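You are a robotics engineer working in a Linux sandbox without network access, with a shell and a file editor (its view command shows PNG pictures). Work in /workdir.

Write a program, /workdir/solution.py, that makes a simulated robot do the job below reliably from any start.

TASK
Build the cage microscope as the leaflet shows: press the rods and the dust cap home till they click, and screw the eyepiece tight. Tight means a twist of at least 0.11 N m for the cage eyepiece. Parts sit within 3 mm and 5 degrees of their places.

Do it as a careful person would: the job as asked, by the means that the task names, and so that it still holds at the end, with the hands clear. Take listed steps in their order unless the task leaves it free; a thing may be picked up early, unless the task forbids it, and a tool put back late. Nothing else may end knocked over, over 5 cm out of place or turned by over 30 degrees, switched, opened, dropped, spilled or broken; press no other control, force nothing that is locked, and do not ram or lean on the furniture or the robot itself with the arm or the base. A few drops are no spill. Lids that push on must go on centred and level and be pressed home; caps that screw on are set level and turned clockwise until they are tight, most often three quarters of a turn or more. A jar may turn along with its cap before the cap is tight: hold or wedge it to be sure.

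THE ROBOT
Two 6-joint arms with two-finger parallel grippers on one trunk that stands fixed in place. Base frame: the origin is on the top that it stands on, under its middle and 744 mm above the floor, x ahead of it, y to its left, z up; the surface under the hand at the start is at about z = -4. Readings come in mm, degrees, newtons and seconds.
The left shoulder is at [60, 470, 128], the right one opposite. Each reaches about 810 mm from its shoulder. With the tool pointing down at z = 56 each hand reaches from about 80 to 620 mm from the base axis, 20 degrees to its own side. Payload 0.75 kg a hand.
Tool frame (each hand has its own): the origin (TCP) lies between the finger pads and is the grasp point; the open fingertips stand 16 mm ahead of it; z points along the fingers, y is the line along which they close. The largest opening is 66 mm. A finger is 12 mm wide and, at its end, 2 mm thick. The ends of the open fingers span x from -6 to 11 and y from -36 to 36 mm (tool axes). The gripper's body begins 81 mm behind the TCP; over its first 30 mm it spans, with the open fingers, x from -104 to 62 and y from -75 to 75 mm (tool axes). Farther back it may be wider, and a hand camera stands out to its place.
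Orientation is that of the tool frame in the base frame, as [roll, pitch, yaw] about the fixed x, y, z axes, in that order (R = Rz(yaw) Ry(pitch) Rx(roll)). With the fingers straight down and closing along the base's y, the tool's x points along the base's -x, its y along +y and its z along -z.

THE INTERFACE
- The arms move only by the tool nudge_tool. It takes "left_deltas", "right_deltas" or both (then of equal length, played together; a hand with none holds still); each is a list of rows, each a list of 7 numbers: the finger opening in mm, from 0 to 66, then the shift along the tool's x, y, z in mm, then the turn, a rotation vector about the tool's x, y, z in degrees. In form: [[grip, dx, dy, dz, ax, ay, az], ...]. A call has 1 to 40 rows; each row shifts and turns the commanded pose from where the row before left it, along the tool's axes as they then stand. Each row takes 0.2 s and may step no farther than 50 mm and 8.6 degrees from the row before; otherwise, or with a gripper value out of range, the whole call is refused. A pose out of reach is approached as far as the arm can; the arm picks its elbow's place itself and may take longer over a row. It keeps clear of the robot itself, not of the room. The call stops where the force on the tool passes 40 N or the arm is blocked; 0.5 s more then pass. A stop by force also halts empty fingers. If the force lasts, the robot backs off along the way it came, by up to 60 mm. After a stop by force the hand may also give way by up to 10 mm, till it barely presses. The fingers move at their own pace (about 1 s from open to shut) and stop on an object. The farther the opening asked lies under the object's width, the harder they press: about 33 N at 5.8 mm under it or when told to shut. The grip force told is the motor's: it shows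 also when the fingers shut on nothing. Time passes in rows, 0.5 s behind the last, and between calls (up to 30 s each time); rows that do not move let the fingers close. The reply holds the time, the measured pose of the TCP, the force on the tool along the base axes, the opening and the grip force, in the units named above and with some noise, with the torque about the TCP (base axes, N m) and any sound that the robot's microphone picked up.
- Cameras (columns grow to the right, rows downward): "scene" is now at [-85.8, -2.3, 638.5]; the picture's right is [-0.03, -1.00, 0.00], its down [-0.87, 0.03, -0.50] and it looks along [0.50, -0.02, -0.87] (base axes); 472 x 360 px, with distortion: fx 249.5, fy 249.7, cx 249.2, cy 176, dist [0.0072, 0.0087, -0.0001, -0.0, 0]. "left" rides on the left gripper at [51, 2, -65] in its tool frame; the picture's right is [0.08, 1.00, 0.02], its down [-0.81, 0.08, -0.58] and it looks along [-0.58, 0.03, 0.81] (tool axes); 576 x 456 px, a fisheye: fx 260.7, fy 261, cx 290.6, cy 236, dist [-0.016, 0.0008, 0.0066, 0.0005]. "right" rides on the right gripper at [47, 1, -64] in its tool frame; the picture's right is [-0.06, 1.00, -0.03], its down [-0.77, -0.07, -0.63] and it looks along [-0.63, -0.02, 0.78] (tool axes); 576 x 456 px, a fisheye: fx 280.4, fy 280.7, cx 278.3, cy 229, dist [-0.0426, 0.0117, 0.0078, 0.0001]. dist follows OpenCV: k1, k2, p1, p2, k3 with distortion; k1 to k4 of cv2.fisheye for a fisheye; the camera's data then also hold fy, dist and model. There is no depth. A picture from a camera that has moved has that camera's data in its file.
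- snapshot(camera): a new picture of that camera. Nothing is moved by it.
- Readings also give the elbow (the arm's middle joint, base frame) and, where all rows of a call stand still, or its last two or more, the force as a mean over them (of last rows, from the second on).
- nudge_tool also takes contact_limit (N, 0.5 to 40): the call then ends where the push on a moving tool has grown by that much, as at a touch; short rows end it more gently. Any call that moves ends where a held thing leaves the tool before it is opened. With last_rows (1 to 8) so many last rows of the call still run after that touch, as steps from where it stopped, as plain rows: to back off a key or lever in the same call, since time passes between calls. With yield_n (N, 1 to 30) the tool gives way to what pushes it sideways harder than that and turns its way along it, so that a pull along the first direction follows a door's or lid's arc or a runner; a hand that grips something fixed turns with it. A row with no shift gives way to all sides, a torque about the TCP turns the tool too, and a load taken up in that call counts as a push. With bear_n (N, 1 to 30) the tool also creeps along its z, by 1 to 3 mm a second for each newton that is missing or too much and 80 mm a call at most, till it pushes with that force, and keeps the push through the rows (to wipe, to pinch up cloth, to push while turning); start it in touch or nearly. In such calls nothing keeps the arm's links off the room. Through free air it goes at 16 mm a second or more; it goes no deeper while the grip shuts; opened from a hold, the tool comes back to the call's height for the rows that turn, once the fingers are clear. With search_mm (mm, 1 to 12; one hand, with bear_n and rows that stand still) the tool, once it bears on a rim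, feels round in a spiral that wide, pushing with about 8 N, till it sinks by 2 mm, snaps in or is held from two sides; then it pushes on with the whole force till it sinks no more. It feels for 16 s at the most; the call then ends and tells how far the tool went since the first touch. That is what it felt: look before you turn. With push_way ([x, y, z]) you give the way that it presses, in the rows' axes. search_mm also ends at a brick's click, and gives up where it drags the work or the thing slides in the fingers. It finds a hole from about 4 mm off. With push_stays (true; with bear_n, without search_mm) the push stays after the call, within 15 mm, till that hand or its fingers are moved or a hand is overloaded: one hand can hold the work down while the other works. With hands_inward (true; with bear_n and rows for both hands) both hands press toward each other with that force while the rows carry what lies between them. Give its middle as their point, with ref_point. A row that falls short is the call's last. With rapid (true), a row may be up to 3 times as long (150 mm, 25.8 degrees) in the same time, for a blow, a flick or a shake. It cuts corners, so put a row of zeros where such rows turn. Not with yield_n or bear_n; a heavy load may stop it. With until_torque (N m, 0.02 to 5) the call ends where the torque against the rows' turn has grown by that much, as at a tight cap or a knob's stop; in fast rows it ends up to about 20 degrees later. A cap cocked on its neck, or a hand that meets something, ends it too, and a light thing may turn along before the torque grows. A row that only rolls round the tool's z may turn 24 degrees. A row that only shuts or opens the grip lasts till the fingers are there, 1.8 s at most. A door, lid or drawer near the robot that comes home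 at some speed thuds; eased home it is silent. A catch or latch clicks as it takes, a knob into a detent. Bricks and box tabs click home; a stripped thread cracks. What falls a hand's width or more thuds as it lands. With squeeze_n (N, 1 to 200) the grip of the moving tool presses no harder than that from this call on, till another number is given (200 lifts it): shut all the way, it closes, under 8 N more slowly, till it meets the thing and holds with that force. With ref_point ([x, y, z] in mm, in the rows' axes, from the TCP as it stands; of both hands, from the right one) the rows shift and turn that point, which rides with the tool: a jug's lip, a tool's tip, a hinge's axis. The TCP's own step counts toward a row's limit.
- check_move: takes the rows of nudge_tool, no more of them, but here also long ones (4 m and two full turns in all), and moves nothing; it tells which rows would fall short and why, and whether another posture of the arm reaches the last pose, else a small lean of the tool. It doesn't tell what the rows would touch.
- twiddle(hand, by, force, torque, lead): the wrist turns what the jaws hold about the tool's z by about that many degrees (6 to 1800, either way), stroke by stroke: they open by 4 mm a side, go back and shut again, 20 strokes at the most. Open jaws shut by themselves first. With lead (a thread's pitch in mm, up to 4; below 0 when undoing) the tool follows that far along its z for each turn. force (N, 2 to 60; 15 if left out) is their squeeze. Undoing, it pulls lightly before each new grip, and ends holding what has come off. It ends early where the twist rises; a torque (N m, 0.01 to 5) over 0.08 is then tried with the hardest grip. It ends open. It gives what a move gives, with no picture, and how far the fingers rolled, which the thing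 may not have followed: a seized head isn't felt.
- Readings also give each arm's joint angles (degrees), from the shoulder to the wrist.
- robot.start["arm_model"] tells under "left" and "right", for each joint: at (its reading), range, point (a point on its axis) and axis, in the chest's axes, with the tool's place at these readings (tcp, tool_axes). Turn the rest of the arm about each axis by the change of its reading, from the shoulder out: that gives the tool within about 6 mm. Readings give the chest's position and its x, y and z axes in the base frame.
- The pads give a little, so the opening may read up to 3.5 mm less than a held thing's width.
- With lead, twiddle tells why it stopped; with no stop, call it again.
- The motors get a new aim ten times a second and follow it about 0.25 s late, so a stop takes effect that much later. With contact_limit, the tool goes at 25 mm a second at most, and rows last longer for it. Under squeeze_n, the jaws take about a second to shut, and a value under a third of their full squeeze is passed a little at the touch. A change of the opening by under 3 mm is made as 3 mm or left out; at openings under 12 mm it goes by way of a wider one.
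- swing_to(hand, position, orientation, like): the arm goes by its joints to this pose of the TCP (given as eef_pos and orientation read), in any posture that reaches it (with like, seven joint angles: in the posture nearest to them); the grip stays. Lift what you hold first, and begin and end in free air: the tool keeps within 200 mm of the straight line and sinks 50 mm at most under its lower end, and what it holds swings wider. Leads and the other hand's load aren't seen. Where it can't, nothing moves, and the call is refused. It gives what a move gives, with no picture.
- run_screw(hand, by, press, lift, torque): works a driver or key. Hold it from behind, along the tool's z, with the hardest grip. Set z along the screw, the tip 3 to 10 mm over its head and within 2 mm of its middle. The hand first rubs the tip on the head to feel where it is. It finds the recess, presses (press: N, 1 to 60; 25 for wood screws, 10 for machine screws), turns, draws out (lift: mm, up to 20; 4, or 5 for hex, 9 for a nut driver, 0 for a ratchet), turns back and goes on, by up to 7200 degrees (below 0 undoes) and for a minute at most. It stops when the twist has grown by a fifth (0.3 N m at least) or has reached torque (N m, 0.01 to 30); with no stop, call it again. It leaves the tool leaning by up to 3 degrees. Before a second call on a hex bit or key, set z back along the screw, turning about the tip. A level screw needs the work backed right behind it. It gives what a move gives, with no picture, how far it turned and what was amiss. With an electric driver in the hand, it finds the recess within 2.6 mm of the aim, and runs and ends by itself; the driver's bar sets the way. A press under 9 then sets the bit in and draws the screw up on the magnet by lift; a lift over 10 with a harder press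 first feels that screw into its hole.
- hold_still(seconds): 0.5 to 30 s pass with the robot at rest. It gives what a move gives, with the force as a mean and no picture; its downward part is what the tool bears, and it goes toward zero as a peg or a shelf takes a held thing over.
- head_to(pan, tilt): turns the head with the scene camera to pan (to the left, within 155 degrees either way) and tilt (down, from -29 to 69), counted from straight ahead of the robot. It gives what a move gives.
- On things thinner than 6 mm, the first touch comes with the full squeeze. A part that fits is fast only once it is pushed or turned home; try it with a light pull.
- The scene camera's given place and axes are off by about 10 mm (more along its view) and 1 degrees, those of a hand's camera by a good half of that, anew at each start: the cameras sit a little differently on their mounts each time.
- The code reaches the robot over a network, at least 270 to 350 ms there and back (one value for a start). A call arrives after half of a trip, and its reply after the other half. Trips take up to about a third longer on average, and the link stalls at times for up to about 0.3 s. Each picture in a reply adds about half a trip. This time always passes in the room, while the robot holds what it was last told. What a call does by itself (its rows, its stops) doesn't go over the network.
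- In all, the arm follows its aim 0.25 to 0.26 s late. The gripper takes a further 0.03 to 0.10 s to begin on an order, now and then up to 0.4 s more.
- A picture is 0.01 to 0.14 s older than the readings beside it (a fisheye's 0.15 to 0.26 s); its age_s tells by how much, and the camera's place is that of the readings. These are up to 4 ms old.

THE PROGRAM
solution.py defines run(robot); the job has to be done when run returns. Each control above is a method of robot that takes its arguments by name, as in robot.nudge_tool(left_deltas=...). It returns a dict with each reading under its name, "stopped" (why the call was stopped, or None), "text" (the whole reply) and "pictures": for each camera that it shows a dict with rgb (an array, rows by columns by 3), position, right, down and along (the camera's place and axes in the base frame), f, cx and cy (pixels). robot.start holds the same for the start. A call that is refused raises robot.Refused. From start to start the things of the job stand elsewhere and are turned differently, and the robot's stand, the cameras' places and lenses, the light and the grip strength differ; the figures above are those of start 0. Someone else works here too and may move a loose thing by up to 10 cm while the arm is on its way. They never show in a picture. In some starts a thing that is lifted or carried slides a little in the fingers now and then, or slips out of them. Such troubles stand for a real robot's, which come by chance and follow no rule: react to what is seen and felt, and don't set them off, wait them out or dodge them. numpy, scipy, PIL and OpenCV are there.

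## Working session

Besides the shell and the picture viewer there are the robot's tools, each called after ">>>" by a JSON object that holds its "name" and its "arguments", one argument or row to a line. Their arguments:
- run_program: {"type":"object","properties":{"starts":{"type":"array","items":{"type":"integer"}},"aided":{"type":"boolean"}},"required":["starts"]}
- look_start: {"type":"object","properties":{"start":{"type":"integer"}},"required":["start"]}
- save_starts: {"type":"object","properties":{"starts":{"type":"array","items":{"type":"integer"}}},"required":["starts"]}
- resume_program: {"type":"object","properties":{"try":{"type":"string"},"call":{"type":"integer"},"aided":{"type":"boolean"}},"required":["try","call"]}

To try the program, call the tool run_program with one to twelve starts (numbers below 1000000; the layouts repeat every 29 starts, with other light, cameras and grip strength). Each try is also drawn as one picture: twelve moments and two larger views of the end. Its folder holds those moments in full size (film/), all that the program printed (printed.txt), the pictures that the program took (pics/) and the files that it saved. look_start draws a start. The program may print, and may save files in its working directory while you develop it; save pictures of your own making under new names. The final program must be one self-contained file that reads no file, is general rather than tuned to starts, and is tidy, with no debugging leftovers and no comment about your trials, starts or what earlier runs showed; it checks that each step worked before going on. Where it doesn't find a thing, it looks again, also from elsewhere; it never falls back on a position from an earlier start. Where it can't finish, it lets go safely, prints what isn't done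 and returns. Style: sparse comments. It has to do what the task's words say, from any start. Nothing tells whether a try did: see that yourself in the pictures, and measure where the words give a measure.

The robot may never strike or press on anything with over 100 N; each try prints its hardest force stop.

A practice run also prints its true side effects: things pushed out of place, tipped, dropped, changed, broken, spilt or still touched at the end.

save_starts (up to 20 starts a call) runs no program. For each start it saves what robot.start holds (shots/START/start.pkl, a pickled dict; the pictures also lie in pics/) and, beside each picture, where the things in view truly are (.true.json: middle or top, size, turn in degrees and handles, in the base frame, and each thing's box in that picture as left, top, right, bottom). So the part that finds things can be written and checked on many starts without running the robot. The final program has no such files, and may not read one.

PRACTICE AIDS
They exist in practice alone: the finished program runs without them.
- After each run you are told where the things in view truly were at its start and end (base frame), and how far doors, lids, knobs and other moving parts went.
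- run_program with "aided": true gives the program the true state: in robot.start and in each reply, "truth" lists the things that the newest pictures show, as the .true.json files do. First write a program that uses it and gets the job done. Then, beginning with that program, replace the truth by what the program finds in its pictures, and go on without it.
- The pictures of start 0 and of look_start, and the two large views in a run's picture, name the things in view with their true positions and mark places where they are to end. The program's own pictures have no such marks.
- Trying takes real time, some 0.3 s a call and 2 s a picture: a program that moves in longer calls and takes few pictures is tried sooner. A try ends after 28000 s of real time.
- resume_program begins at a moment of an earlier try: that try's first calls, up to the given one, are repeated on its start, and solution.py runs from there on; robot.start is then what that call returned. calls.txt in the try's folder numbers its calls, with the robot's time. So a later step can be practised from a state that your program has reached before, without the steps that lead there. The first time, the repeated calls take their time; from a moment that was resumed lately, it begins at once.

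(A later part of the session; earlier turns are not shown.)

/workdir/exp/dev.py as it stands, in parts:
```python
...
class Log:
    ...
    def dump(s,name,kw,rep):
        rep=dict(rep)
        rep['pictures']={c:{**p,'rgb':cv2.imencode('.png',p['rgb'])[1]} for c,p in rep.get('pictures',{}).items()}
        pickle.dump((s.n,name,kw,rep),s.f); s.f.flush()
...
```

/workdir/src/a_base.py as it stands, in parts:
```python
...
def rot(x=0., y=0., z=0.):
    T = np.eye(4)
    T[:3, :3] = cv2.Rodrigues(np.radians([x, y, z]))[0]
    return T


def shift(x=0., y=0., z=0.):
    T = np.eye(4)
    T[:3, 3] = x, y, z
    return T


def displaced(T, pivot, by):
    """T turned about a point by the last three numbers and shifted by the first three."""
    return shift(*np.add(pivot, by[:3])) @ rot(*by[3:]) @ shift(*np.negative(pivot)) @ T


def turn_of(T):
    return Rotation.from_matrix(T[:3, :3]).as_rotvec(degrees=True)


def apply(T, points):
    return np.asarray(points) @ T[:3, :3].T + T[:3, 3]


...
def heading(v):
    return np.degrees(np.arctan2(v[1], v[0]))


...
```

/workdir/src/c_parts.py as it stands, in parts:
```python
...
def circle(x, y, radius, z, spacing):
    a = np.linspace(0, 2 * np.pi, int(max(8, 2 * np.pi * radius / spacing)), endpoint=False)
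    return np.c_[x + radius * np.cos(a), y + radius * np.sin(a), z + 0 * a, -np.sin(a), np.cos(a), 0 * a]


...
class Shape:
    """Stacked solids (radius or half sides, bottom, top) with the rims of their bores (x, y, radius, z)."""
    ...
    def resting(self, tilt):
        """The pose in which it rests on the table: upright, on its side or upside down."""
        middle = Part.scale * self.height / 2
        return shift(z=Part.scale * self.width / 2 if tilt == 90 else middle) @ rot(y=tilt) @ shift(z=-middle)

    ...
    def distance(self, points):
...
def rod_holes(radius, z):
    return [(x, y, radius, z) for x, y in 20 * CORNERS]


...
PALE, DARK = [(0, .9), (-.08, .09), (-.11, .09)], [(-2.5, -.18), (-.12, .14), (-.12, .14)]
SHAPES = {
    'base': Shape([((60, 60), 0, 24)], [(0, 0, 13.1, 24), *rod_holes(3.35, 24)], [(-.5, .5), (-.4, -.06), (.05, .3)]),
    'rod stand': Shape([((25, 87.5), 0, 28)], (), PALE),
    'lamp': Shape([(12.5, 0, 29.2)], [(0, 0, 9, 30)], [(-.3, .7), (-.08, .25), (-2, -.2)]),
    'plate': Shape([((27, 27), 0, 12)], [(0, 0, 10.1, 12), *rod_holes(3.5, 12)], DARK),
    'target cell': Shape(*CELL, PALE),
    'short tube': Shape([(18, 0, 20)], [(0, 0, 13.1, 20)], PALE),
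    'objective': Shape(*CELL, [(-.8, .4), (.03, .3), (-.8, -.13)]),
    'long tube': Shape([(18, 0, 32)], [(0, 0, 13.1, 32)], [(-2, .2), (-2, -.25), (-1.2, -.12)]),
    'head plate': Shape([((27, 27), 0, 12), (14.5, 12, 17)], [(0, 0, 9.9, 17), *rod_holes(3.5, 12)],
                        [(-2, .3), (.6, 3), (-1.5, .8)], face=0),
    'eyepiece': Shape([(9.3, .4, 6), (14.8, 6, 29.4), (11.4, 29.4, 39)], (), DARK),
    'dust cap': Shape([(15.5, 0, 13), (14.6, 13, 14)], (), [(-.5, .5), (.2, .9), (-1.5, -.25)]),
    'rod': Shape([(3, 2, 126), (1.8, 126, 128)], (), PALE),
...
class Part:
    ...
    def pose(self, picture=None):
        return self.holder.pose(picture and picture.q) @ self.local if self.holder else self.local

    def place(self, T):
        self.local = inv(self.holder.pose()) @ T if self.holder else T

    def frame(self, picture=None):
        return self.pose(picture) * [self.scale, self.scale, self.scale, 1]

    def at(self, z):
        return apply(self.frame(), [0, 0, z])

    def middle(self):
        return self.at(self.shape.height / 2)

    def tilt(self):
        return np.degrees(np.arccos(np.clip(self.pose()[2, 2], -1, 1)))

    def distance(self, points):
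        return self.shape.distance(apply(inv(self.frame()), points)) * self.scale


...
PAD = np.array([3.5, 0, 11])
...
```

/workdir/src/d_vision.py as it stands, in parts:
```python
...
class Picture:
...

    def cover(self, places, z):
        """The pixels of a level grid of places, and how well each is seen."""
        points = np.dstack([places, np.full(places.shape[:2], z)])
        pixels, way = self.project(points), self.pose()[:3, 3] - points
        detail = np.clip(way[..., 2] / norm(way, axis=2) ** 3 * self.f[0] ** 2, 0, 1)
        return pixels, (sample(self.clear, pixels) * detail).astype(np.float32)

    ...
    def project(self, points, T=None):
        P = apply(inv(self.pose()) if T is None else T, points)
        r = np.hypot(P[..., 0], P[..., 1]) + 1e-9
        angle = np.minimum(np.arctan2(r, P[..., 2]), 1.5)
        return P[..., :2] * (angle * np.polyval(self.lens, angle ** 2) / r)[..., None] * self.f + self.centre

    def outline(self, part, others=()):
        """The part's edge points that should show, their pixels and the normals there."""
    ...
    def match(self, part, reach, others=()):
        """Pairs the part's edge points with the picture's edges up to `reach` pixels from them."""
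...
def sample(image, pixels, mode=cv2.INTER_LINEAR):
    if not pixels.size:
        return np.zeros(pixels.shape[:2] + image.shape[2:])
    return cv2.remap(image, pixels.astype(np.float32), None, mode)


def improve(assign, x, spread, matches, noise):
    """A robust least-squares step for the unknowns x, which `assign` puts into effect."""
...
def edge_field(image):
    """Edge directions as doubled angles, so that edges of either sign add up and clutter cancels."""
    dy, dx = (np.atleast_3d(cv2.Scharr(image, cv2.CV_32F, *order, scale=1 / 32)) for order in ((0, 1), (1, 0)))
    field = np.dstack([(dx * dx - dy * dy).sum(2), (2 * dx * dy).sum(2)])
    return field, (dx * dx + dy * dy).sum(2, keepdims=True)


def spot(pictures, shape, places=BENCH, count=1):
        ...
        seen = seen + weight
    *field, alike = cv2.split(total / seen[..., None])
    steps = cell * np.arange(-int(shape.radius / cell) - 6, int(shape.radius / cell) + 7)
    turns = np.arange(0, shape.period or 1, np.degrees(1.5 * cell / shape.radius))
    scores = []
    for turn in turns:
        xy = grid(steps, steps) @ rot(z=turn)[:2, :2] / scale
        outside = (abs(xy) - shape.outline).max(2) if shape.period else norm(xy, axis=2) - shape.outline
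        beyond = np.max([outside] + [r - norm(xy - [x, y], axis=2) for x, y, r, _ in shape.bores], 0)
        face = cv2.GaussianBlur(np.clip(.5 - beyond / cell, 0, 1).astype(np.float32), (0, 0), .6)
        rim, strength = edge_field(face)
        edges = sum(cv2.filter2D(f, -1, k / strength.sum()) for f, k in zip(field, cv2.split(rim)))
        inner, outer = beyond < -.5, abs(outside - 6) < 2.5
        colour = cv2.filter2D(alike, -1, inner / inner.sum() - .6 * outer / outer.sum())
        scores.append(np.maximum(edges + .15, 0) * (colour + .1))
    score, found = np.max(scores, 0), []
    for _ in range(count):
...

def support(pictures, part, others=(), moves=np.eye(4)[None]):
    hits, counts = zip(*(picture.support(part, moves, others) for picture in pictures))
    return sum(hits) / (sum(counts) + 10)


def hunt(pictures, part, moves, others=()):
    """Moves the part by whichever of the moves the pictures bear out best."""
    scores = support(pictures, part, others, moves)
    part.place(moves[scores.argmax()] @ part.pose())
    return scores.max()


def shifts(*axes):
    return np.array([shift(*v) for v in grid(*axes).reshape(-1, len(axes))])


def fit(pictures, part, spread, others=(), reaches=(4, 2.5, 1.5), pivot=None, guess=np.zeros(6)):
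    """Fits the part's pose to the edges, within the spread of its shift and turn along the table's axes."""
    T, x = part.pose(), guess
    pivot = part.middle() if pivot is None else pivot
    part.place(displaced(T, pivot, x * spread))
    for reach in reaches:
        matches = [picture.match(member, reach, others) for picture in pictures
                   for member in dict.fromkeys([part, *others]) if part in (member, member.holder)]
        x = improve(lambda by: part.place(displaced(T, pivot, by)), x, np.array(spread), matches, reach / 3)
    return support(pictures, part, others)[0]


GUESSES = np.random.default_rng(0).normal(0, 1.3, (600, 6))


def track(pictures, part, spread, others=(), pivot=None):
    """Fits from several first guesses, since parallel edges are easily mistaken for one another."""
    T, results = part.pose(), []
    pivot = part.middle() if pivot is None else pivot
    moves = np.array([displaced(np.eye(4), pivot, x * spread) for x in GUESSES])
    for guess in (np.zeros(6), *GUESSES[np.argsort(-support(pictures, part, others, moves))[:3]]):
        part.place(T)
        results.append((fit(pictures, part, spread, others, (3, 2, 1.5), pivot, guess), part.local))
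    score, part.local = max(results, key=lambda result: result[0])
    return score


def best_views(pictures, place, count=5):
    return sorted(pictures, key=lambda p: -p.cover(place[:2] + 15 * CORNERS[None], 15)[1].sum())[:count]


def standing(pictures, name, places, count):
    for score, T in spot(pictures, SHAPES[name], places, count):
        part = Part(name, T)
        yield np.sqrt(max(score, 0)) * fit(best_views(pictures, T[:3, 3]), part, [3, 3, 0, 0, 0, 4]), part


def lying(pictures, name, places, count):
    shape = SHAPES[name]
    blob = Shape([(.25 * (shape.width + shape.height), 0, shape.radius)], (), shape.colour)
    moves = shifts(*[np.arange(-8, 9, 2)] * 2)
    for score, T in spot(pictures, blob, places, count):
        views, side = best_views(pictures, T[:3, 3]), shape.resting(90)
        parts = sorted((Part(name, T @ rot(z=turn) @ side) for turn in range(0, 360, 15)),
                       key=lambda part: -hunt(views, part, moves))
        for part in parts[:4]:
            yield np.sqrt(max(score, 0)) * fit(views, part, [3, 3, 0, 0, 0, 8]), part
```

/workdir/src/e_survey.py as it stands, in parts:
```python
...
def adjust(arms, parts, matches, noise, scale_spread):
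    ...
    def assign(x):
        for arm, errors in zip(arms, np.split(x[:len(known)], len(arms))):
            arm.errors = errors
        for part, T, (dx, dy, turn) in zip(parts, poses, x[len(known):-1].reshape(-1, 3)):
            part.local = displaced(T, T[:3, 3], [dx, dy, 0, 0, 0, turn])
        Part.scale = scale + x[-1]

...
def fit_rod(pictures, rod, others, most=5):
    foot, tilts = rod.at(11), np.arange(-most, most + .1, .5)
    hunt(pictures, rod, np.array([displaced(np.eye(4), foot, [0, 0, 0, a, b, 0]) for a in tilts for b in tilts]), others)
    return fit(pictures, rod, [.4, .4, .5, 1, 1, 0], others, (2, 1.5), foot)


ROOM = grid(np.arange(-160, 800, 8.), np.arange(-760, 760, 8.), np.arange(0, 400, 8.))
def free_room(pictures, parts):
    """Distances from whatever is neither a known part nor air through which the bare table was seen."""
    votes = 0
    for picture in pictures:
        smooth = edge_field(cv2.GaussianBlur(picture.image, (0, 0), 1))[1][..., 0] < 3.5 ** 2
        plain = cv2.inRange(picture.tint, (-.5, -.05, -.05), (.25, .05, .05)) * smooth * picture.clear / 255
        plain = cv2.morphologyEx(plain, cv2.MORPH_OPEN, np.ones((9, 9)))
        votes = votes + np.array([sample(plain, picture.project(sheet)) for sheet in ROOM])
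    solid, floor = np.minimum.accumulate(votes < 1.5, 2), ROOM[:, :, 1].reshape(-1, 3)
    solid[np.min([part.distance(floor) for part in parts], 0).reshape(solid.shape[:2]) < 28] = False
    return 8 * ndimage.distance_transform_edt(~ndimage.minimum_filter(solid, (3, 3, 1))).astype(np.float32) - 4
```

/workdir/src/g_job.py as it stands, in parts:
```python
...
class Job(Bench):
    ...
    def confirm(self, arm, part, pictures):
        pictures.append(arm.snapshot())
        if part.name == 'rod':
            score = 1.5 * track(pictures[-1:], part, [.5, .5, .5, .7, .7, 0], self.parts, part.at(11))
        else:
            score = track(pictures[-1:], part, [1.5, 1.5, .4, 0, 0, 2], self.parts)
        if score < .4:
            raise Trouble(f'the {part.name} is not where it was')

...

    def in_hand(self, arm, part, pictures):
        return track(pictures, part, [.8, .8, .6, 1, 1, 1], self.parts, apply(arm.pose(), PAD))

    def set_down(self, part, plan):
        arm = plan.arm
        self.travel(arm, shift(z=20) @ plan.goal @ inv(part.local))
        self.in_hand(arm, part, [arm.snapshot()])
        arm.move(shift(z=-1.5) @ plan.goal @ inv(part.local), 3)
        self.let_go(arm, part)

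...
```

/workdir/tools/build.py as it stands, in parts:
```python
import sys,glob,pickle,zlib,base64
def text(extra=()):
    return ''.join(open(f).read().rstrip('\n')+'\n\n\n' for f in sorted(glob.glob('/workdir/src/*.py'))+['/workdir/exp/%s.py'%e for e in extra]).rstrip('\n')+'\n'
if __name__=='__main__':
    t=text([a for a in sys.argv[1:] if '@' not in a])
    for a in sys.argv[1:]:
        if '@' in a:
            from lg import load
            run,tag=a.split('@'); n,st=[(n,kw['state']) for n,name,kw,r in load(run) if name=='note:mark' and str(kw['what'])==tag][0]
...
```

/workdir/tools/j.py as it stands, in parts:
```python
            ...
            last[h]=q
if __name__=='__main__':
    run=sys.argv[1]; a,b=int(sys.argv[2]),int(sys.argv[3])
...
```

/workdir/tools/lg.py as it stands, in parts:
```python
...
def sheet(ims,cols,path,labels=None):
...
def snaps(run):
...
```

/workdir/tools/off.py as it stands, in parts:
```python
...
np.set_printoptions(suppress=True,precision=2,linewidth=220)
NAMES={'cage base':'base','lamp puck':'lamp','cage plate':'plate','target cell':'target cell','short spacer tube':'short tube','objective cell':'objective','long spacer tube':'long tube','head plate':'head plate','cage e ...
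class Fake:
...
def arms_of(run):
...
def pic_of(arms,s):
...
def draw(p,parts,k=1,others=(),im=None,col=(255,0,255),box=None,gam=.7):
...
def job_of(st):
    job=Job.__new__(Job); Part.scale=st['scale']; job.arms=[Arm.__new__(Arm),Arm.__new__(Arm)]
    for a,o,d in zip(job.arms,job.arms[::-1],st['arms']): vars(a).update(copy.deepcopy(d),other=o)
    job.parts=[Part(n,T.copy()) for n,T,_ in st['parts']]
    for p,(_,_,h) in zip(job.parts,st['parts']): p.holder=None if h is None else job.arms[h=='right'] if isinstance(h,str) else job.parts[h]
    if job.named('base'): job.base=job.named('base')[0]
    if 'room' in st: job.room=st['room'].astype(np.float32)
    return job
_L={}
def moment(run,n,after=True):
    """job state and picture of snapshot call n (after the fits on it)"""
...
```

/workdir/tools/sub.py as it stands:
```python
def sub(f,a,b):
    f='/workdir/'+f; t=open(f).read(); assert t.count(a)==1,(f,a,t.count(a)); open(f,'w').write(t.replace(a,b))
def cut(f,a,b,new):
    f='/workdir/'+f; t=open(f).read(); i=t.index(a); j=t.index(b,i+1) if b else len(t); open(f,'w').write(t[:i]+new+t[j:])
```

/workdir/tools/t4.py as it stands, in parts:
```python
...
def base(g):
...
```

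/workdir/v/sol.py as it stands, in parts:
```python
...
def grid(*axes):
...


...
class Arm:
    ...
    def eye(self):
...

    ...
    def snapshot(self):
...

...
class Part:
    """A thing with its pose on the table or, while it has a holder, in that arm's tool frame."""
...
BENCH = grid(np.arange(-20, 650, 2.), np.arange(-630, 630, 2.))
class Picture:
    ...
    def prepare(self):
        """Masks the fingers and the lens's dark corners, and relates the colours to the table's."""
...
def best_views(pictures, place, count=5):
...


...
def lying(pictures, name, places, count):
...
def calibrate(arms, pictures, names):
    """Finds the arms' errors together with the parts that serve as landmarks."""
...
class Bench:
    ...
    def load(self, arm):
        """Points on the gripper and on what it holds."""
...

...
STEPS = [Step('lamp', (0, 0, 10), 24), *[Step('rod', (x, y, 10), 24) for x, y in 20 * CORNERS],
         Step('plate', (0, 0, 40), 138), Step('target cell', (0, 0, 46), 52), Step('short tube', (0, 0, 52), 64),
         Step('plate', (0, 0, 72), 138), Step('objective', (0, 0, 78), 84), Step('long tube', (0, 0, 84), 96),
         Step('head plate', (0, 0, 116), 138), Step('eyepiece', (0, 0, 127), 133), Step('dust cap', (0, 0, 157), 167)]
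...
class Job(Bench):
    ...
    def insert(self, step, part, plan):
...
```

```bash
cd /workdir/tools && cat > /tmp/ed.py <<'E'
from sub import *
sub('src/c_parts.py',"Shape([(9.3, .4, 6), (14.8, 6, 29.4), (11.4, 29.4, 39)], (), DARK)","Shape([(9.3, 0, 6), (15, 6, 29.8), (12, 29.8, 39.2)], [(0, 0, 7.2, 40)], DARK)")
cut('src/a_base.py','def displaced','def turn_of','''def motion(pivot, by):
    """A shift by the first three numbers and a turn by the last three, both in the pivot's frame."""
    return pivot @ shift(*by[:3]) @ rot(*by[3:]) @ inv(pivot)


''')
cut('src/d_vision.py','def support(pictures','def hunt','''def members(part, others):
    return [part] + [other for other in others if other.holder is part]


def support(pictures, part, others=(), moves=np.eye(4)[None]):
    hits, counts = zip(*(picture.support(member, moves, others)
                         for picture in pictures for member in members(part, others)))
    return sum(hits) / (sum(counts) + 10)


''')
cut('src/d_vision.py','def fit(','def best_views','''def fit(pictures, part, spread, others=(), reaches=(4, 2.5, 1.5), pivot=None, guess=np.zeros(6)):
    """Fits the part's pose to the edges, within the spread of its shift and turn in the pivot's frame."""
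    T, x = part.pose(), guess
    pivot = shift(*part.middle()) if pivot is None else pivot
    part.place(motion(pivot, x * spread) @ T)
    for reach in reaches:
        matches = [picture.match(member, reach, others) for picture in pictures for member in members(part, others)]
        x = improve(lambda by: part.place(motion(pivot, by) @ T), x, np.array(spread), matches, reach / 3)
    return support(pictures, part, others)[0]


GUESSES = np.random.default_rng(0).normal(0, 1.3, (600, 6))


def track(pictures, part, spread, others=(), pivot=None):
    """Fits from several first guesses, since parallel edges are easily mistaken for one another."""
    T, results = part.pose(), []
    pivot = shift(*part.middle()) if pivot is None else pivot
    scores = support(pictures, part, others, np.array([motion(pivot, x * spread) for x in GUESSES]))
    for guess in (np.zeros(6), *GUESSES[np.argsort(-scores)[:3]]):
        part.place(T)
        results.append((fit(pictures, part, spread, others, (3, 2, 1.5), pivot, guess), part.local))
    score, part.local = max(results, key=lambda result: result[0])
    return score


def track_widely(pictures, part, spreads, others, pivot=None):
    """Takes a fit of wider spread only where the pictures bear it out clearly better."""
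    local, results = part.local, []
    for rank, spread in enumerate(spreads):
        part.local = local
        results.append((track(pictures, part, spread, others, pivot) - .04 * rank, part.local))
    score, part.local = max(results, key=lambda result: result[0])
    return score


def find_foot(picture, rod, pivot):
    """Swings a held rod about the pads till it ends where the picture turns from dark steel to lighter ground."""
    near = heading(apply(inv(rod.pose()), picture.pose()[:3, 3]))
    rim = np.array([apply(rod.frame() @ rot(z=near + a), [3, 0, 2]) for a in range(-45, 46, 15)])
    moves = [motion(pivot, [0, 0, 0, 0, a, 0]) for a in np.arange(-4.5, 4.5, .05)]
    light = sample(picture.tint, picture.project(np.array([apply(M, rim) for M in moves])))[..., 0].mean(1)
    rod.place(moves[6 + np.argmax(light[:-12] - light[12:])] @ rod.pose())


''')
sub('src/e_survey.py',"displaced(T, T[:3, 3], [dx, dy, 0, 0, 0, turn])","motion(shift(*T[:3, 3]), [dx, dy, 0, 0, 0, turn]) @ T")
sub('src/e_survey.py',"foot, tilts = rod.at(11),","foot, tilts = shift(*rod.at(11)),")
sub('src/e_survey.py',"displaced(np.eye(4), foot, [0, 0, 0, a, b, 0])","motion(foot, [0, 0, 0, a, b, 0])")
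sub('src/g_job.py',"self.parts, part.at(11))","self.parts, shift(*part.at(11)))")
cut('src/g_job.py','    def in_hand','    def set_down','''    def in_hand(self, part, picture):
        pads = picture.arm.pose() @ shift(*PAD)
        if part.name != 'rod':
            return track_widely([picture], part, [[.8, .5, .8, 1, 1, 1], [4, .5, 4, 1, 7, 1]], self.parts, pads)
        for _ in range(2):
            score = track_widely([picture], part, [[.6, .4, .6, .4, 0, 0], [2, .4, 4, .4, 0, 0]], self.parts, pads)
            find_foot(picture, part, pads)
        return score

''')
sub('src/g_job.py',"self.in_hand(arm, part, [arm.snapshot()])","self.in_hand(part, arm.snapshot())")
E
PYTHONPATH=. python3 /tmp/ed.py
sed -i "s/    if 'room' in st: job.room=st\['room'\].astype(np.float32)/    job.room=st['room'].astype(np.float32) if 'room' in st else np.full(ROOM.shape[:3],99.,np.float32)/" off.py
cat > g4.py <<'E'
from off import *
ims=[];lab=[]
for s in (0,2,3,4,5):
    run=f'/workdir/runs/020_start{s}'; L=load(run)
    ns=[n+1 for n,name,kw,r in L if name=='note:snap' and any(p[0]=='rod' and isinstance(p[2],str) for p in kw['state']['parts'])]
    c=0
    for n in ns:
        job,p=moment(run,n,False); part=[x for x in job.parts if x.holder in job.arms][0]
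        if norm((part.at(0)-job.base.at(0))[:2])>45 or c>8: continue
        c+=1; a,b=part.at(0),part.at(116); r=job.in_hand(part,p); R=p.arm.pose()[:3,:3]
        print(s,n,round(r,2),'foot',(part.at(0)-a)@R,'pad',(part.at(116)-b)@R,round(part.tilt(),1),min((norm(t['centre']-part.middle()),t['tilt']) for t in p.truth if t['name']=='cage rod')[1])
        u=p.project(apply(part.frame(p),[0,0,2])); h=18; k=4; box=(u[0]-h,u[1]-h,2*h,2*h)
        im=draw(p,[],k,box=box,gam=1); cv2.circle(im,(h*k+2,h*k+2),1,(255,0,255),-1); ims.append(im); lab.append(f'{s}:{n}')
    import off; off._L.clear()
sheet(ims,9,'/workdir/v/a.png',lab)
job,p=moment('/workdir/runs/020_start0',518,False); part=[x for x in job.parts if x.holder in job.arms][0]
T=part.pose(); print(job.in_hand(part,p),(part.pose()-T)[:3,3],turn_of(part.pose()@inv(T)))
a=job.base.at(138); t=time.time(); print(track([p],job.base,[1,1,.7,.15,.15,.6],job.parts,shift(*a)),job.base.at(138)-a,time.time()-t)
E
python3 g4.py
```

```text
0 132 0.75 foot [ 1.11 -0.21  0.86] pad [-0.88 -0.1   0.89] 0.6 1
0 176 0.57 foot [ 0.57 -0.11  5.57] pad [-3.51  0.15  5.65] 2.5 1
0 225 0.79 foot [ 1.75 -0.47 -0.24] pad [ 0.21 -0.1   0.1 ] 0.8 1
0 248 0.78 foot [ 1.7  -0.57 -0.53] pad [ 0.06 -0.08 -0.15] 1.0 0
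0 266 0.76 foot [ 1.68  0.15 -0.5 ] pad [ 0.05  0.02 -0.1 ] 1.2 1
0 311 0.76 foot [1.43 0.12 0.74] pad [-0.35 -0.01  0.75] 0.6 1
2 123 0.72 foot [ 2.2  -1.15  1.09] pad [-0.81  0.48  1.13] 1.7 1
2 183 0.68 foot [0.16 0.03 0.7 ] pad [-0.57  0.34  0.7 ] 1.1 1
2 201 0.69 foot [ 1.87 -0.11  0.46] pad [-0.41  0.26  0.47] 1.3 1
2 209 0.71 foot [0.24 0.06 0.85] pad [-0.59 -0.06  0.82] 1.0 3
2 217 0.72 foot [0.13 0.   0.35] pad [-0.28  0.    0.33] 0.7 4
2 230 0.7 foot [ 0.62  0.12 -0.26] pad [ 0.41 -0.21 -0.27] 0.6 4
2 243 0.7 foot [ 1.24 -0.05  0.35] pad [-0.21  0.17  0.31] 1.2 3
2 256 0.71 foot [-0.06 -0.1   0.76] pad [-0.68 -0.03  0.74] 0.7 3
2 269 0.71 foot [ 3.27 -0.2   0.32] pad [ 0.16 -0.08  0.25] 2.0 3
3 128 0.78 foot [4.29 0.77 0.88] pad [-3.31  0.43  4.64] 4.4 1
3 171 0.84 foot [ 2.44 -0.18 -0.07] pad [ 0.16 -0.05  0.99] 1.7 0
3 214 0.76 foot [ 3.66 -0.1  -3.08] pad [-2.21 -0.01 -0.3 ] 3.3 0
3 250 0.74 foot [ 3.05 -1.16 -3.25] pad [-0.8   0.08 -1.35] 2.7 0
4 123 0.8 foot [ 0.11 -2.34  1.06] pad [-0.61 -0.42  1.03] 0.5 1
4 131 0.8 foot [0.6  0.79 0.29] pad [-0.02  0.19  0.26] 0.4 3
4 139 0.79 foot [-0.32 -0.42 -0.24] pad [ 0.19 -0.36 -0.21] 0.5 3
4 172 0.78 foot [1.44 0.15 0.85] pad [-0.42  0.51  0.79] 0.8 2
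4 186 0.77 foot [-2.65  0.24 -0.31] pad [ 0.03 -0.14 -0.12] 1.4 3
4 200 0.83 foot [ 0.49 -0.19  1.39] pad [-0.75 -0.34  1.36] 0.8 1
4 209 0.81 foot [1.45 0.3  0.77] pad [-1.12  0.26  0.7 ] 1.2 1
4 272 0.75 foot [0.89 0.2  7.17] pad [-3.85 -0.25  7.24] 2.2 0
4 285 0.8 foot [-3.52  0.93 -0.07] pad [-0.32 -0.3   0.06] 1.7 1
5 124 0.82 foot [ 2.45 -0.58  1.46] pad [-1.03 -0.04  1.53] 1.9 0
5 159 0.73 foot [ 5.31 -0.88 -1.34] pad [-3.37  0.01  1.  ] 4.7 1
5 196 0.66 foot [3.09 0.24 8.75] pad [-5.52 -0.2  10.98] 4.5 1
5 230 0.78 foot [ 8.   -0.54 -1.38] pad [-1.12  0.05  1.17] 5.0 0
0.8708339432750692 [ 0.23  1.6  -6.52] [ 0.35  0.16 -0.17]
0.7514791707435717 [-1.51 -2.41 -0.54] 0.42879700660705566
```

View /workdir/v/a.png

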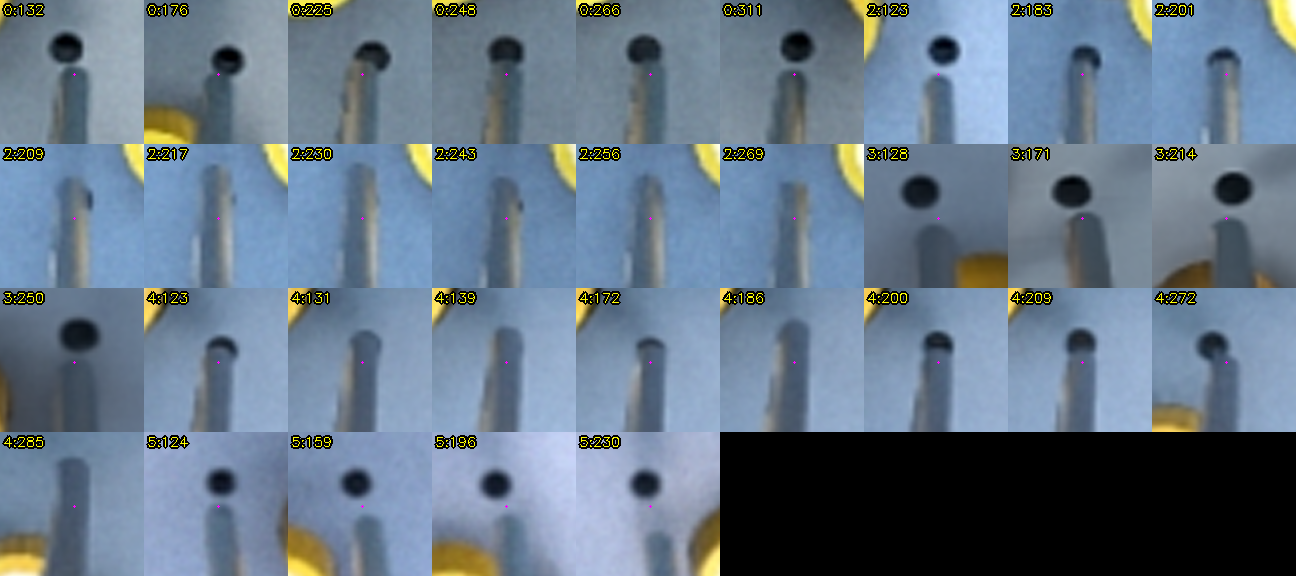

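```bash
cd /workdir/tools && cat > /tmp/ed.py <<'E'
from sub import *
sub('src/d_vision.py',"light[:-12] - light[12:]","light[12:] - light[:-12]")
cut('src/g_job.py','        for _ in range(2):\n            score = track_w','    def set_down','''        along = part.pose()[:3, 2] @ pads[:3, :3]
        pads = pads @ rot(y=heading(along[::-2]))
        for _ in range(2):
            score = track_widely([picture], part, [[0, .4, slide, .4, 0, 0] for slide in (.6, 4)], self.parts, pads)
            find_foot(picture, part, pads)
        return score

''')
E
PYTHONPATH=. python3 /tmp/ed.py; python3 g4.py
```

```text
0 132 0.63 foot [ 5.87 -0.48  0.09] pad [ 0.01 -0.07  0.28] 2.4 1
0 176 0.58 foot [3.82 0.51 0.42] pad [-0.05  0.    0.48] 2.3 1
0 225 0.73 foot [ 5.05 -0.43 -0.78] pad [ 0.16 -0.11  0.38] 2.5 1
0 248 0.8 foot [ 5.59 -0.66 -1.28] pad [ 0.11 -0.04  0.1 ] 2.9 0
0 266 0.76 foot [ 5.78  0.02 -1.38] pad [0.12 0.08 0.12] 3.1 1
0 311 0.69 foot [6.29 0.5  0.87] pad [ 0.01 -0.09  1.02] 2.8 1
2 123 0.68 foot [ 6.73 -1.45  0.76] pad [-0.    0.11  0.96] 3.4 1
2 183 0.69 foot [ 3.14 -0.02  0.45] pad [0.04 0.1  0.5 ] 2.1 1
2 201 0.68 foot [ 4.08 -0.48  0.13] pad [0.04 0.24 0.18] 2.2 1
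2 209 0.66 foot [ 5.96 -0.53  0.75] pad [ 0.05 -0.33  0.7 ] 3.5 3
2 217 0.72 foot [ 8.49 -0.82  0.82] pad [ 0.1  -0.24  0.74] 4.6 4
2 230 0.75 foot [ 9.14 -0.66  0.91] pad [ 0.13 -0.16  0.82] 4.8 4
2 243 0.69 foot [ 6.94 -0.38  0.46] pad [ 0.11 -0.06  0.45] 3.8 3
2 256 0.72 foot [ 6.33 -0.89  0.46] pad [ 0.11 -0.19  0.48] 3.4 3
2 269 0.75 foot [ 8.03 -0.79  0.68] pad [ 0.16 -0.04  0.67] 4.3 3
3 128 0.68 foot [ 8.08 -0.83 -3.44] pad [0.38 0.14 0.39] 4.5 1
3 171 0.81 foot [ 6.66 -0.17 -2.27] pad [0.45 0.   0.77] 3.7 0
3 214 0.57 foot [ 8.31 -0.1  -3.61] pad [0.39 0.07 0.24] 4.4 0
3 250 0.69 foot [ 7.17 -1.69 -2.87] pad [0.35 0.06 0.61] 4.3 0
4 123 0.8 foot [ 2.15 -2.13  1.11] pad [-0.01 -0.56  1.08] 0.9 1
4 131 0.82 foot [4.1  0.89 0.95] pad [-0.02  0.09  0.83] 2.0 3
4 139 0.84 foot [ 3.83 -0.37  0.16] pad [ 0.02 -0.36  0.03] 1.9 3
4 172 0.79 foot [3.62 0.05 0.43] pad [0.01 0.51 0.34] 1.6 2
4 186 0.79 foot [ 2.99 -0.19  0.49] pad [0.01 0.12 0.36] 1.6 3
4 200 0.83 foot [ 3.63 -0.32  0.61] pad [ 0.02 -0.29  0.55] 1.7 1
4 209 0.81 foot [ 5.   -0.08  0.78] pad [0.05 0.46 0.7 ] 2.2 1
4 272 0.57 foot [ 4.92 -0.1   0.53] pad [-0.03  0.13  0.6 ] 2.2 0
4 285 0.79 foot [3.5  0.46 0.43] pad [-0.01  0.17  0.39] 1.8 1
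5 124 0.74 foot [6.4  0.15 0.77] pad [-0.08  0.02  0.99] 3.5 0
5 159 0.67 foot [ 8.98 -0.87 -1.98] pad [0.21 0.04 0.38] 4.8 1
5 196 0.59 foot [ 8.34  0.57 -1.32] pad [0.28 1.59 0.75] 4.3 1
5 230 0.82 foot [-0.09  0.23 -0.39] pad [-0.09 -0.1  -0.39] 0.1 0
0.8708339432750692 [ 0.23  1.6  -6.52] [ 0.35  0.16 -0.17]
0.7514791707435717 [-1.51 -2.41 -0.54] 0.45304274559020996
```

View /workdir/v/a.png

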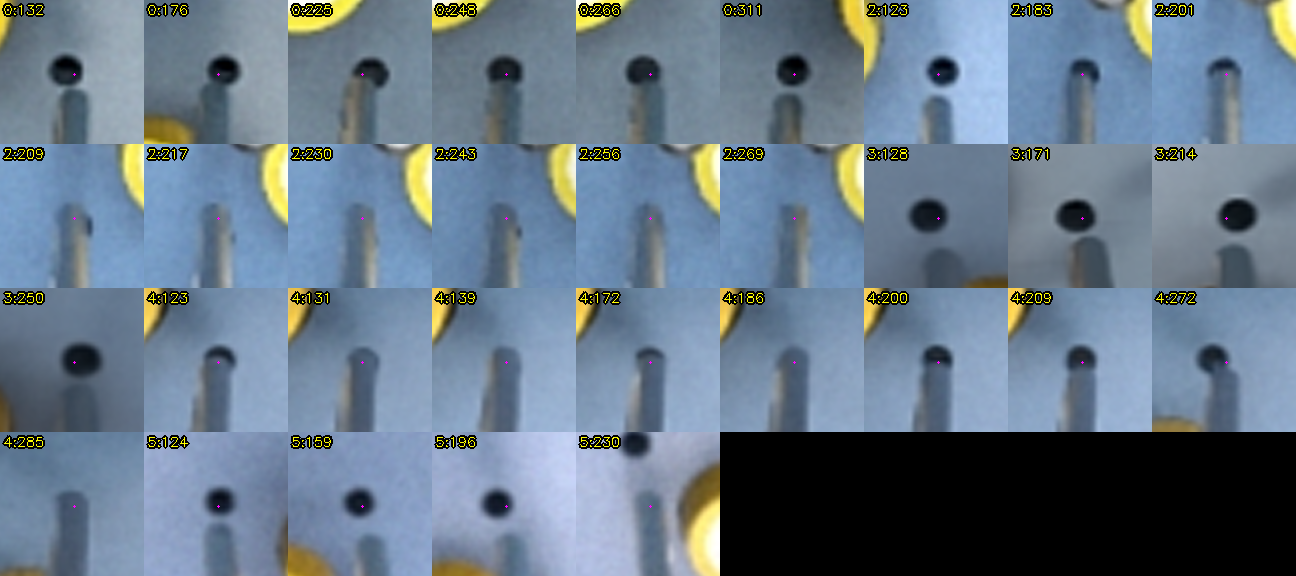

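```bash
cd /workdir/tools && cat > g7.py <<'E'
# cache survey pictures + calibration of runs
from off import *
def survey_of(run):
    f='/workdir/v/S_'+os.path.basename(run)+'.pkl'; arms=arms_of(run); S=[s for s in snaps(run) if s['h']!='scene'][:18]
    pics=[pic_of(arms,s) for s in S]; A=list(arms.values())
    if not os.path.exists(f):
        Part.scale=1.; parts=calibrate(A,pics,['base','rod stand']+[s.name for s in STEPS if s.name!='rod'])
        th={}
        for s in S:
            for t in s['truth'] or []: th[t['name'],tuple(np.round(np.array(t['centre'])/20))]=t
        pickle.dump(([a.errors for a in A],Part.scale,[(p.name,p.local) for p in parts],list(th.values())),open(f,'wb'))
    E,Part.scale,pp,th=pickle.load(open(f,'rb'))
    for a,e in zip(A,E): a.errors=e
    for p in pics: p.prepare()
    return A,pics,[Part(n,T) for n,T in pp],th
RUNS=[f'/workdir/runs/011_start{s}' for s in (12,16,21,27,28)]+[f'/workdir/runs/020_start{s}' for s in (0,2,3,4,5)]
if __name__=='__main__':
  ims=[]
  for run in RUNS:
    A,pics,parts,th=survey_of(run); e=[t for t in th if t['name']=='cage eyepiece'][0]; c=np.array(e['centre'])
    print(run[-8:],c,len(parts),sorted([(round(s,2),round(norm(p.middle()-c))) for s,p in lying(pics,'eyepiece',BENCH,4)])[::-1][:16:2].__repr__().replace('np.float64',''))
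    for p in best_views(pics,c,3):
        u=p.project(c+[3,0,4]); ims.append(draw(p,[],1.4,box=(u[0]-50,u[1]-50,100,100),gam=1))
  sheet(ims,9,'/workdir/v/a.png')
E
python3 g7.py
```

```text
_start12 [ 343. -218.    8.] 12 [((0.33), 6), ((0.23), 6), ((0.15), 422), ((0.14), 414), ((0.12), 247), ((0.11), 243), ((0.08), 86), ((0.07), 71)]
_start16 [ 389. -388.   14.] 12 [((0.27), 5), ((0.17), 4), ((0.11), 211), ((0.11), 198), ((0.1), 86), ((0.08), 192), ((0.08), 191), ((0.08), 89)]
_start21 [451. -64.   6.] 12 [((0.26), 8), ((0.2), 146), ((0.19), 144), ((0.19), 9), ((0.12), 528), ((0.1), 530), ((0.07), 220), ((0.06), 215)]
_start27 [296. 348.   7.] 12 [((0.26), 9), ((0.16), 89), ((0.16), 82), ((0.14), 9), ((0.13), 741), ((0.12), 738), ((0.09), 401), ((0.08), 398)]
_start28 [418.  61.   8.] 12 [((0.23), 9), ((0.18), 9), ((0.17), 241), ((0.14), 8), ((0.11), 407), ((0.11), 406), ((0.08), 217), ((0.07), 214)]
0_start0 [534. 163.  12.] 12 [((0.29), 5), ((0.19), 6), ((0.15), 136), ((0.14), 139), ((0.08), 590), ((0.07), 590), ((0.06), 560), ((0.05), 548)]
0_start2 [314. 323.  10.] 12 [((0.32), 7), ((0.3), 7), ((0.18), 7), ((0.17), 460), ((0.11), 718), ((0.1), 722), ((0.07), 271), ((0.07), 267)]
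0_start3 [ 402. -140.   12.] 12 [((0.26), 8), ((0.18), 103), ((0.17), 103), ((0.16), 103), ((0.09), 230), ((0.08), 228), ((0.08), 107), ((0.07), 117)]
0_start4 [358. -85.   8.] 12 [((0.27), 9), ((0.18), 9), ((0.12), 510), ((0.11), 187), ((0.1), 508), ((0.1), 186), ((0.09), 208), ((0.09), 204)]
0_start5 [ 567. -428.   10.] 11 [((0.17), 222), ((0.15), 220), ((0.08), 320), ((0.07), 586), ((0.07), 314), ((0.06), 580), ((0.05), 915), ((0.04), 910)]
```

View /workdir/v/a.png

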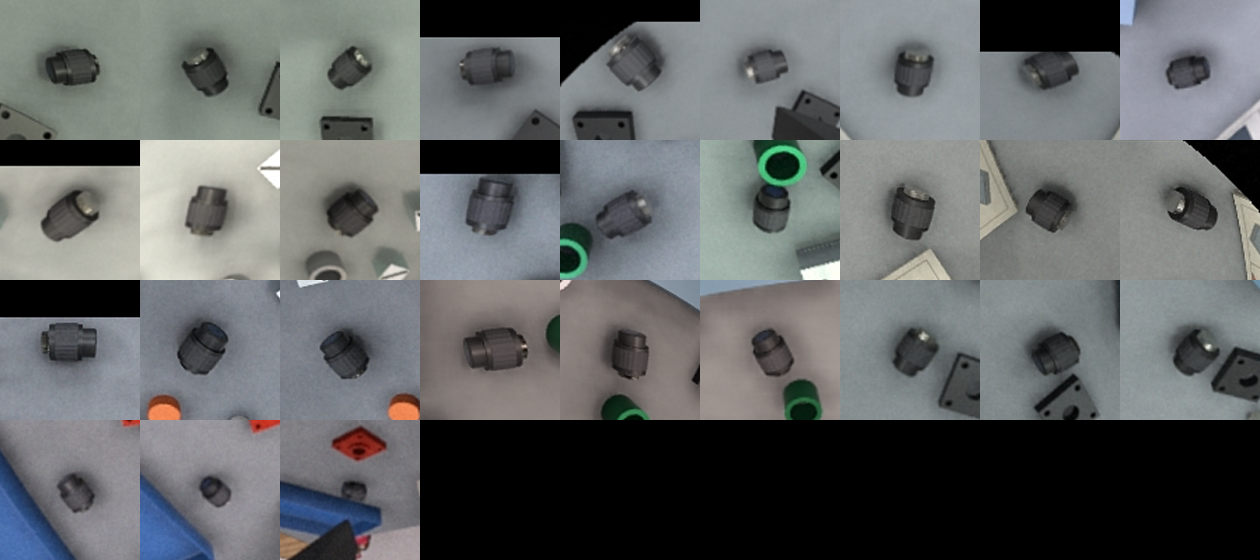

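```bash
cd /workdir/tools && cat > /tmp/ed.py <<'E'
from sub import *
sub('src/d_vision.py',"""    def cover(self, places, z):""","""    def bare(self):
        \"\"\"Where the picture shows the bare table.\"\"\"
        smooth = edge_field(cv2.GaussianBlur(self.image, (0, 0), 1))[1][..., 0] < 3.5 ** 2
        plain = cv2.inRange(self.tint, (-.5, -.05, -.05), (.25, .05, .05)) * smooth * self.clear / 255
        return cv2.morphologyEx(plain, cv2.MORPH_OPEN, np.ones((9, 9)))

    def cover(self, places, z):""")
cut('src/e_survey.py',"        smooth = edge_field","    solid, floor","""        bare = picture.bare()
        votes = votes + np.array([sample(bare, picture.project(sheet)) for sheet in ROOM])
""")
sub('src/d_vision.py',"for x, y, r, _ in shape.bores], 0)","for x, y, r, z in shape.bores if z], 0)")
sub('src/c_parts.py',"[(0, 0, 13.1, 20)]","[(0, 0, 13.1, 0), (0, 0, 13.1, 20)]")
sub('src/c_parts.py',"[(0, 0, 13.1, 32)], ","[(0, 0, 13.1, 0), (0, 0, 13.1, 32)], ")
sub('src/c_parts.py',"(14.6, 13, 14)], (), ","(14.6, 13, 14)], [(0, 0, 12.5, 0)], ")
sub('src/c_parts.py',"""(14.5, 12, 17)], [(0, 0, 9.9, 17), *rod_holes(3.5, 12)],
                        [""","""(14.5, 12, 17)],
                        [(0, 0, 9.9, 0), (0, 0, 9.9, 17), *rod_holes(3.5, 0), *rod_holes(3.5, 12)],
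                        [""")
cut('src/d_vision.py','def lying',None,'''def strays(pictures, known, places, count):
    """The likeliest places of small things on the table that are none of the known parts."""
    covers = [picture.cover(places, 8) for picture in pictures]
    odd = sum((1 - sample(picture.bare(), pixels)) * weight for picture, (pixels, weight) in zip(pictures, covers))
    odd = (odd / (sum(weight for _, weight in covers) + .1)) ** 2
    apart = np.min([part.distance(np.insert(places.reshape(-1, 2), 2, 8, 1)) for part in known], 0).reshape(odd.shape)
    odd *= apart > 5
    score = (cv2.GaussianBlur(odd, (0, 0), 3) - cv2.GaussianBlur(odd, (0, 0), 12)) * (apart > 3)
    for _ in range(count):
        place = places[np.unravel_index(score.argmax(), score.shape)]
        score[norm(places - place, axis=2) < 35] = 0
        yield place


def tumbled(pictures, name, place, others):
    """The pose of rest, on whichever side, in which a part fits the pictures best at about this place."""
    shape, parts = SHAPES[name], []
    moves = shifts(np.linspace(-1, 1, 13) * max(12, shape.height / 3), np.arange(-10, 11, 2))
    for tilt, period in ((0, shape.period), (90, 360), (180, shape.period)):
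        for turn in np.arange(0, period or 1, min(15, 400 / max(shape.height, 2 * shape.radius))):
            T = shift(*place) @ rot(z=turn)
            part = Part(name, T @ shape.resting(tilt))
            parts.append((hunt(pictures, part, T @ moves @ inv(T)), part))
    parts = [part for _, part in sorted(parts, key=lambda option: -option[0])[:8]]
    return max(((fit(pictures, part, [3, 3, 0, 0, 0, 8], others), part) for part in parts),
               key=lambda option: (option[0] - .25) * sum(len(p.outline(option[1])[0]) for p in pictures))
''')
E
PYTHONPATH=. python3 /tmp/ed.py
cat > g8.py <<'E'
from g7 import *
for run in RUNS:
    A,pics,parts,th=survey_of(run); e=[t for t in th if t['name']=='cage eyepiece'][0]; c=np.array(e['centre'])
    known=[p for p in parts if p.name!='eyepiece']; t=time.time()
    R=[tumbled(best_views(pics,pl,3),'eyepiece',pl,known) for pl in strays(pics,known,BENCH,6)]
    print(run[-8:],' '.join('%.2f/%d/%d'%(s,norm(p.middle()-c),p.tilt()) for s,p in R),round(time.time()-t),end=' | ')
    for p in known:
        if p.name in('base','rod stand'): continue
        others=[o for o in parts if o is not p]; x,y,_=p.middle(); near=grid(np.arange(x-170,x+170,2),np.arange(y-170,y+170,2)); V=best_views(pics,p.middle(),2)
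        P=list(strays(V,others,near,4)); k=np.argmin([norm(q-[x,y]) for q in P]); s,f=tumbled(V,p.name,P[k],others)
        print('%s#%d:%.2f/%d/%d'%(p.name[:3],k,s,norm(f.middle()-p.middle()),f.tilt()),end=' ')
    print()
E
python3 g8.py
```

```text
_start12 0.34/576/90 0.35/572/90 0.08/261/90 0.29/160/90 0.22/329/90 0.13/378/90 4 | dus#0:0.89/0/0 lam#0:0.87/0/0 tar#0:0.84/0/0 sho#3:0.40/7/0 pla#0:0.20/145/90 lon#1:0.88/0/180 pla#3:0.17/16/180 hea#2:0.16/87/90 obj#0:0.81/0/0 
_start16 0.39/587/0 0.33/556/90 0.17/238/90 0.14/177/90 0.24/356/90 0.17/379/180 4 | dus#3:0.90/0/0 lam#1:0.87/0/0 pla#2:0.25/89/90 tar#0:0.86/0/0 obj#0:0.80/0/0 lon#0:0.49/8/90 sho#2:0.81/0/180 pla#2:0.19/66/180 hea#2:0.24/100/0 
_start21 0.39/476/90 0.25/324/90 0.22/141/90 0.21/310/90 0.24/263/90 0.15/84/90 4 | sho#0:0.72/5/180 lam#0:0.88/0/0 dus#0:0.87/0/0 lon#0:0.26/101/90 hea#2:0.20/134/90 tar#0:0.86/0/0 pla#2:0.17/41/90 obj#2:0.80/0/0 pla#3:0.27/43/90 
_start27 0.26/182/90 0.21/124/90 0.02/382/90 0.14/217/90 0.14/356/90 0.18/313/90 4 | dus#2:0.88/0/0 lon#2:0.52/6/0 tar#0:0.90/0/0 obj#3:0.21/46/90 pla#0:0.23/117/90 sho#0:0.28/98/90 pla#3:0.22/88/90 hea#3:0.16/43/90 lam#3:0.71/0/180 
_start28 0.20/193/90 0.10/224/90 0.14/132/90 0.15/188/90 0.13/166/90 0.36/379/90 3 | dus#0:0.90/0/0 sho#1:0.20/104/90 lam#0:0.66/3/0 lon#1:0.18/78/90 tar#0:0.32/70/90 obj#0:0.87/0/0 hea#2:0.20/115/90 pla#2:0.25/39/90 pla#2:0.46/91/90 
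0_start0 0.10/199/90 0.15/286/90 0.18/348/90 0.38/276/90 0.17/263/90 0.13/335/90 4 | dus#2:0.90/0/0 lon#0:0.19/108/90 obj#1:0.85/0/0 sho#2:0.41/12/90 pla#3:0.23/39/90 pla#2:0.20/147/90 hea#0:0.31/80/90 lam#0:0.88/0/0 tar#1:0.85/0/0 
0_start2 0.28/82/90 0.23/133/90 0.33/137/0 0.17/252/90 0.21/103/90 0.14/204/90 3 | dus#2:0.27/60/90 lon#3:0.63/5/180 lam#2:0.88/0/0 sho#3:0.66/5/180 hea#3:0.21/43/90 tar#1:0.86/0/0 obj#3:0.85/0/0 pla#1:0.41/161/90 pla#2:0.20/45/90 
0_start3 0.26/439/90 0.15/176/90 0.13/191/0 0.16/262/90 0.27/508/90 0.18/287/90 4 | lon#1:0.35/141/90 dus#1:0.27/71/90 sho#1:0.64/5/180 tar#1:0.89/0/0 hea#3:0.21/98/90 lam#1:0.64/4/0 pla#2:0.34/67/90 obj#0:0.85/0/0 pla#1:0.25/41/90 
0_start4 0.34/421/90 0.17/239/90 0.14/262/90 0.16/74/90 0.10/276/90 0.10/263/90 3 | dus#1:0.77/3/0 lon#0:0.30/64/90 lam#0:0.60/4/0 obj#2:0.59/5/180 tar#2:0.84/0/0 pla#3:0.09/20/180 hea#0:0.14/114/90 pla#3:0.17/96/90 sho#1:0.23/72/90 
0_start5 0.20/211/90 0.37/713/90 0.33/751/0 0.17/506/90 0.10/239/90 0.15/510/90 3 | tar#0:0.91/0/0 dus#0:0.90/0/0 sho#2:0.67/5/180 obj#0:0.86/0/0 lam#2:0.83/0/0 lon#1:0.40/8/90 pla#2:0.29/36/90 hea#0:0.32/152/90 pla#0:0.15/114/90 
```

```bash
cd /workdir/tools && cat > g9.py <<'E'
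from g7 import *
ims=[]
for run in (RUNS[2],RUNS[-1]):
    A,pics,parts,th=survey_of(run); places=BENCH
    for V in (pics,best_views(pics,np.array([400,-200.]),2)):
      for mode in (0,1):
        covers=[p.cover(places,8) for p in V]
        def odd(p):
            if mode==0: return 1-p.bare()
            return 1-np.exp(-((p.tint/np.float32([.35,.15,.15]))**2).sum(2)-edge_field(cv2.GaussianBlur(p.image,(0,0),1))[1][...,0]/8**2)
        o=sum(sample(odd(p),px)*w for p,(px,w) in zip(V,covers))/(sum(w for _,w in covers)+.1)
        ims.append((255*o[::-1,::-1]).astype(np.uint8))
sheet(ims,2,'/workdir/v/a.png')
E
python3 g9.py
```

```text
(no output)
```

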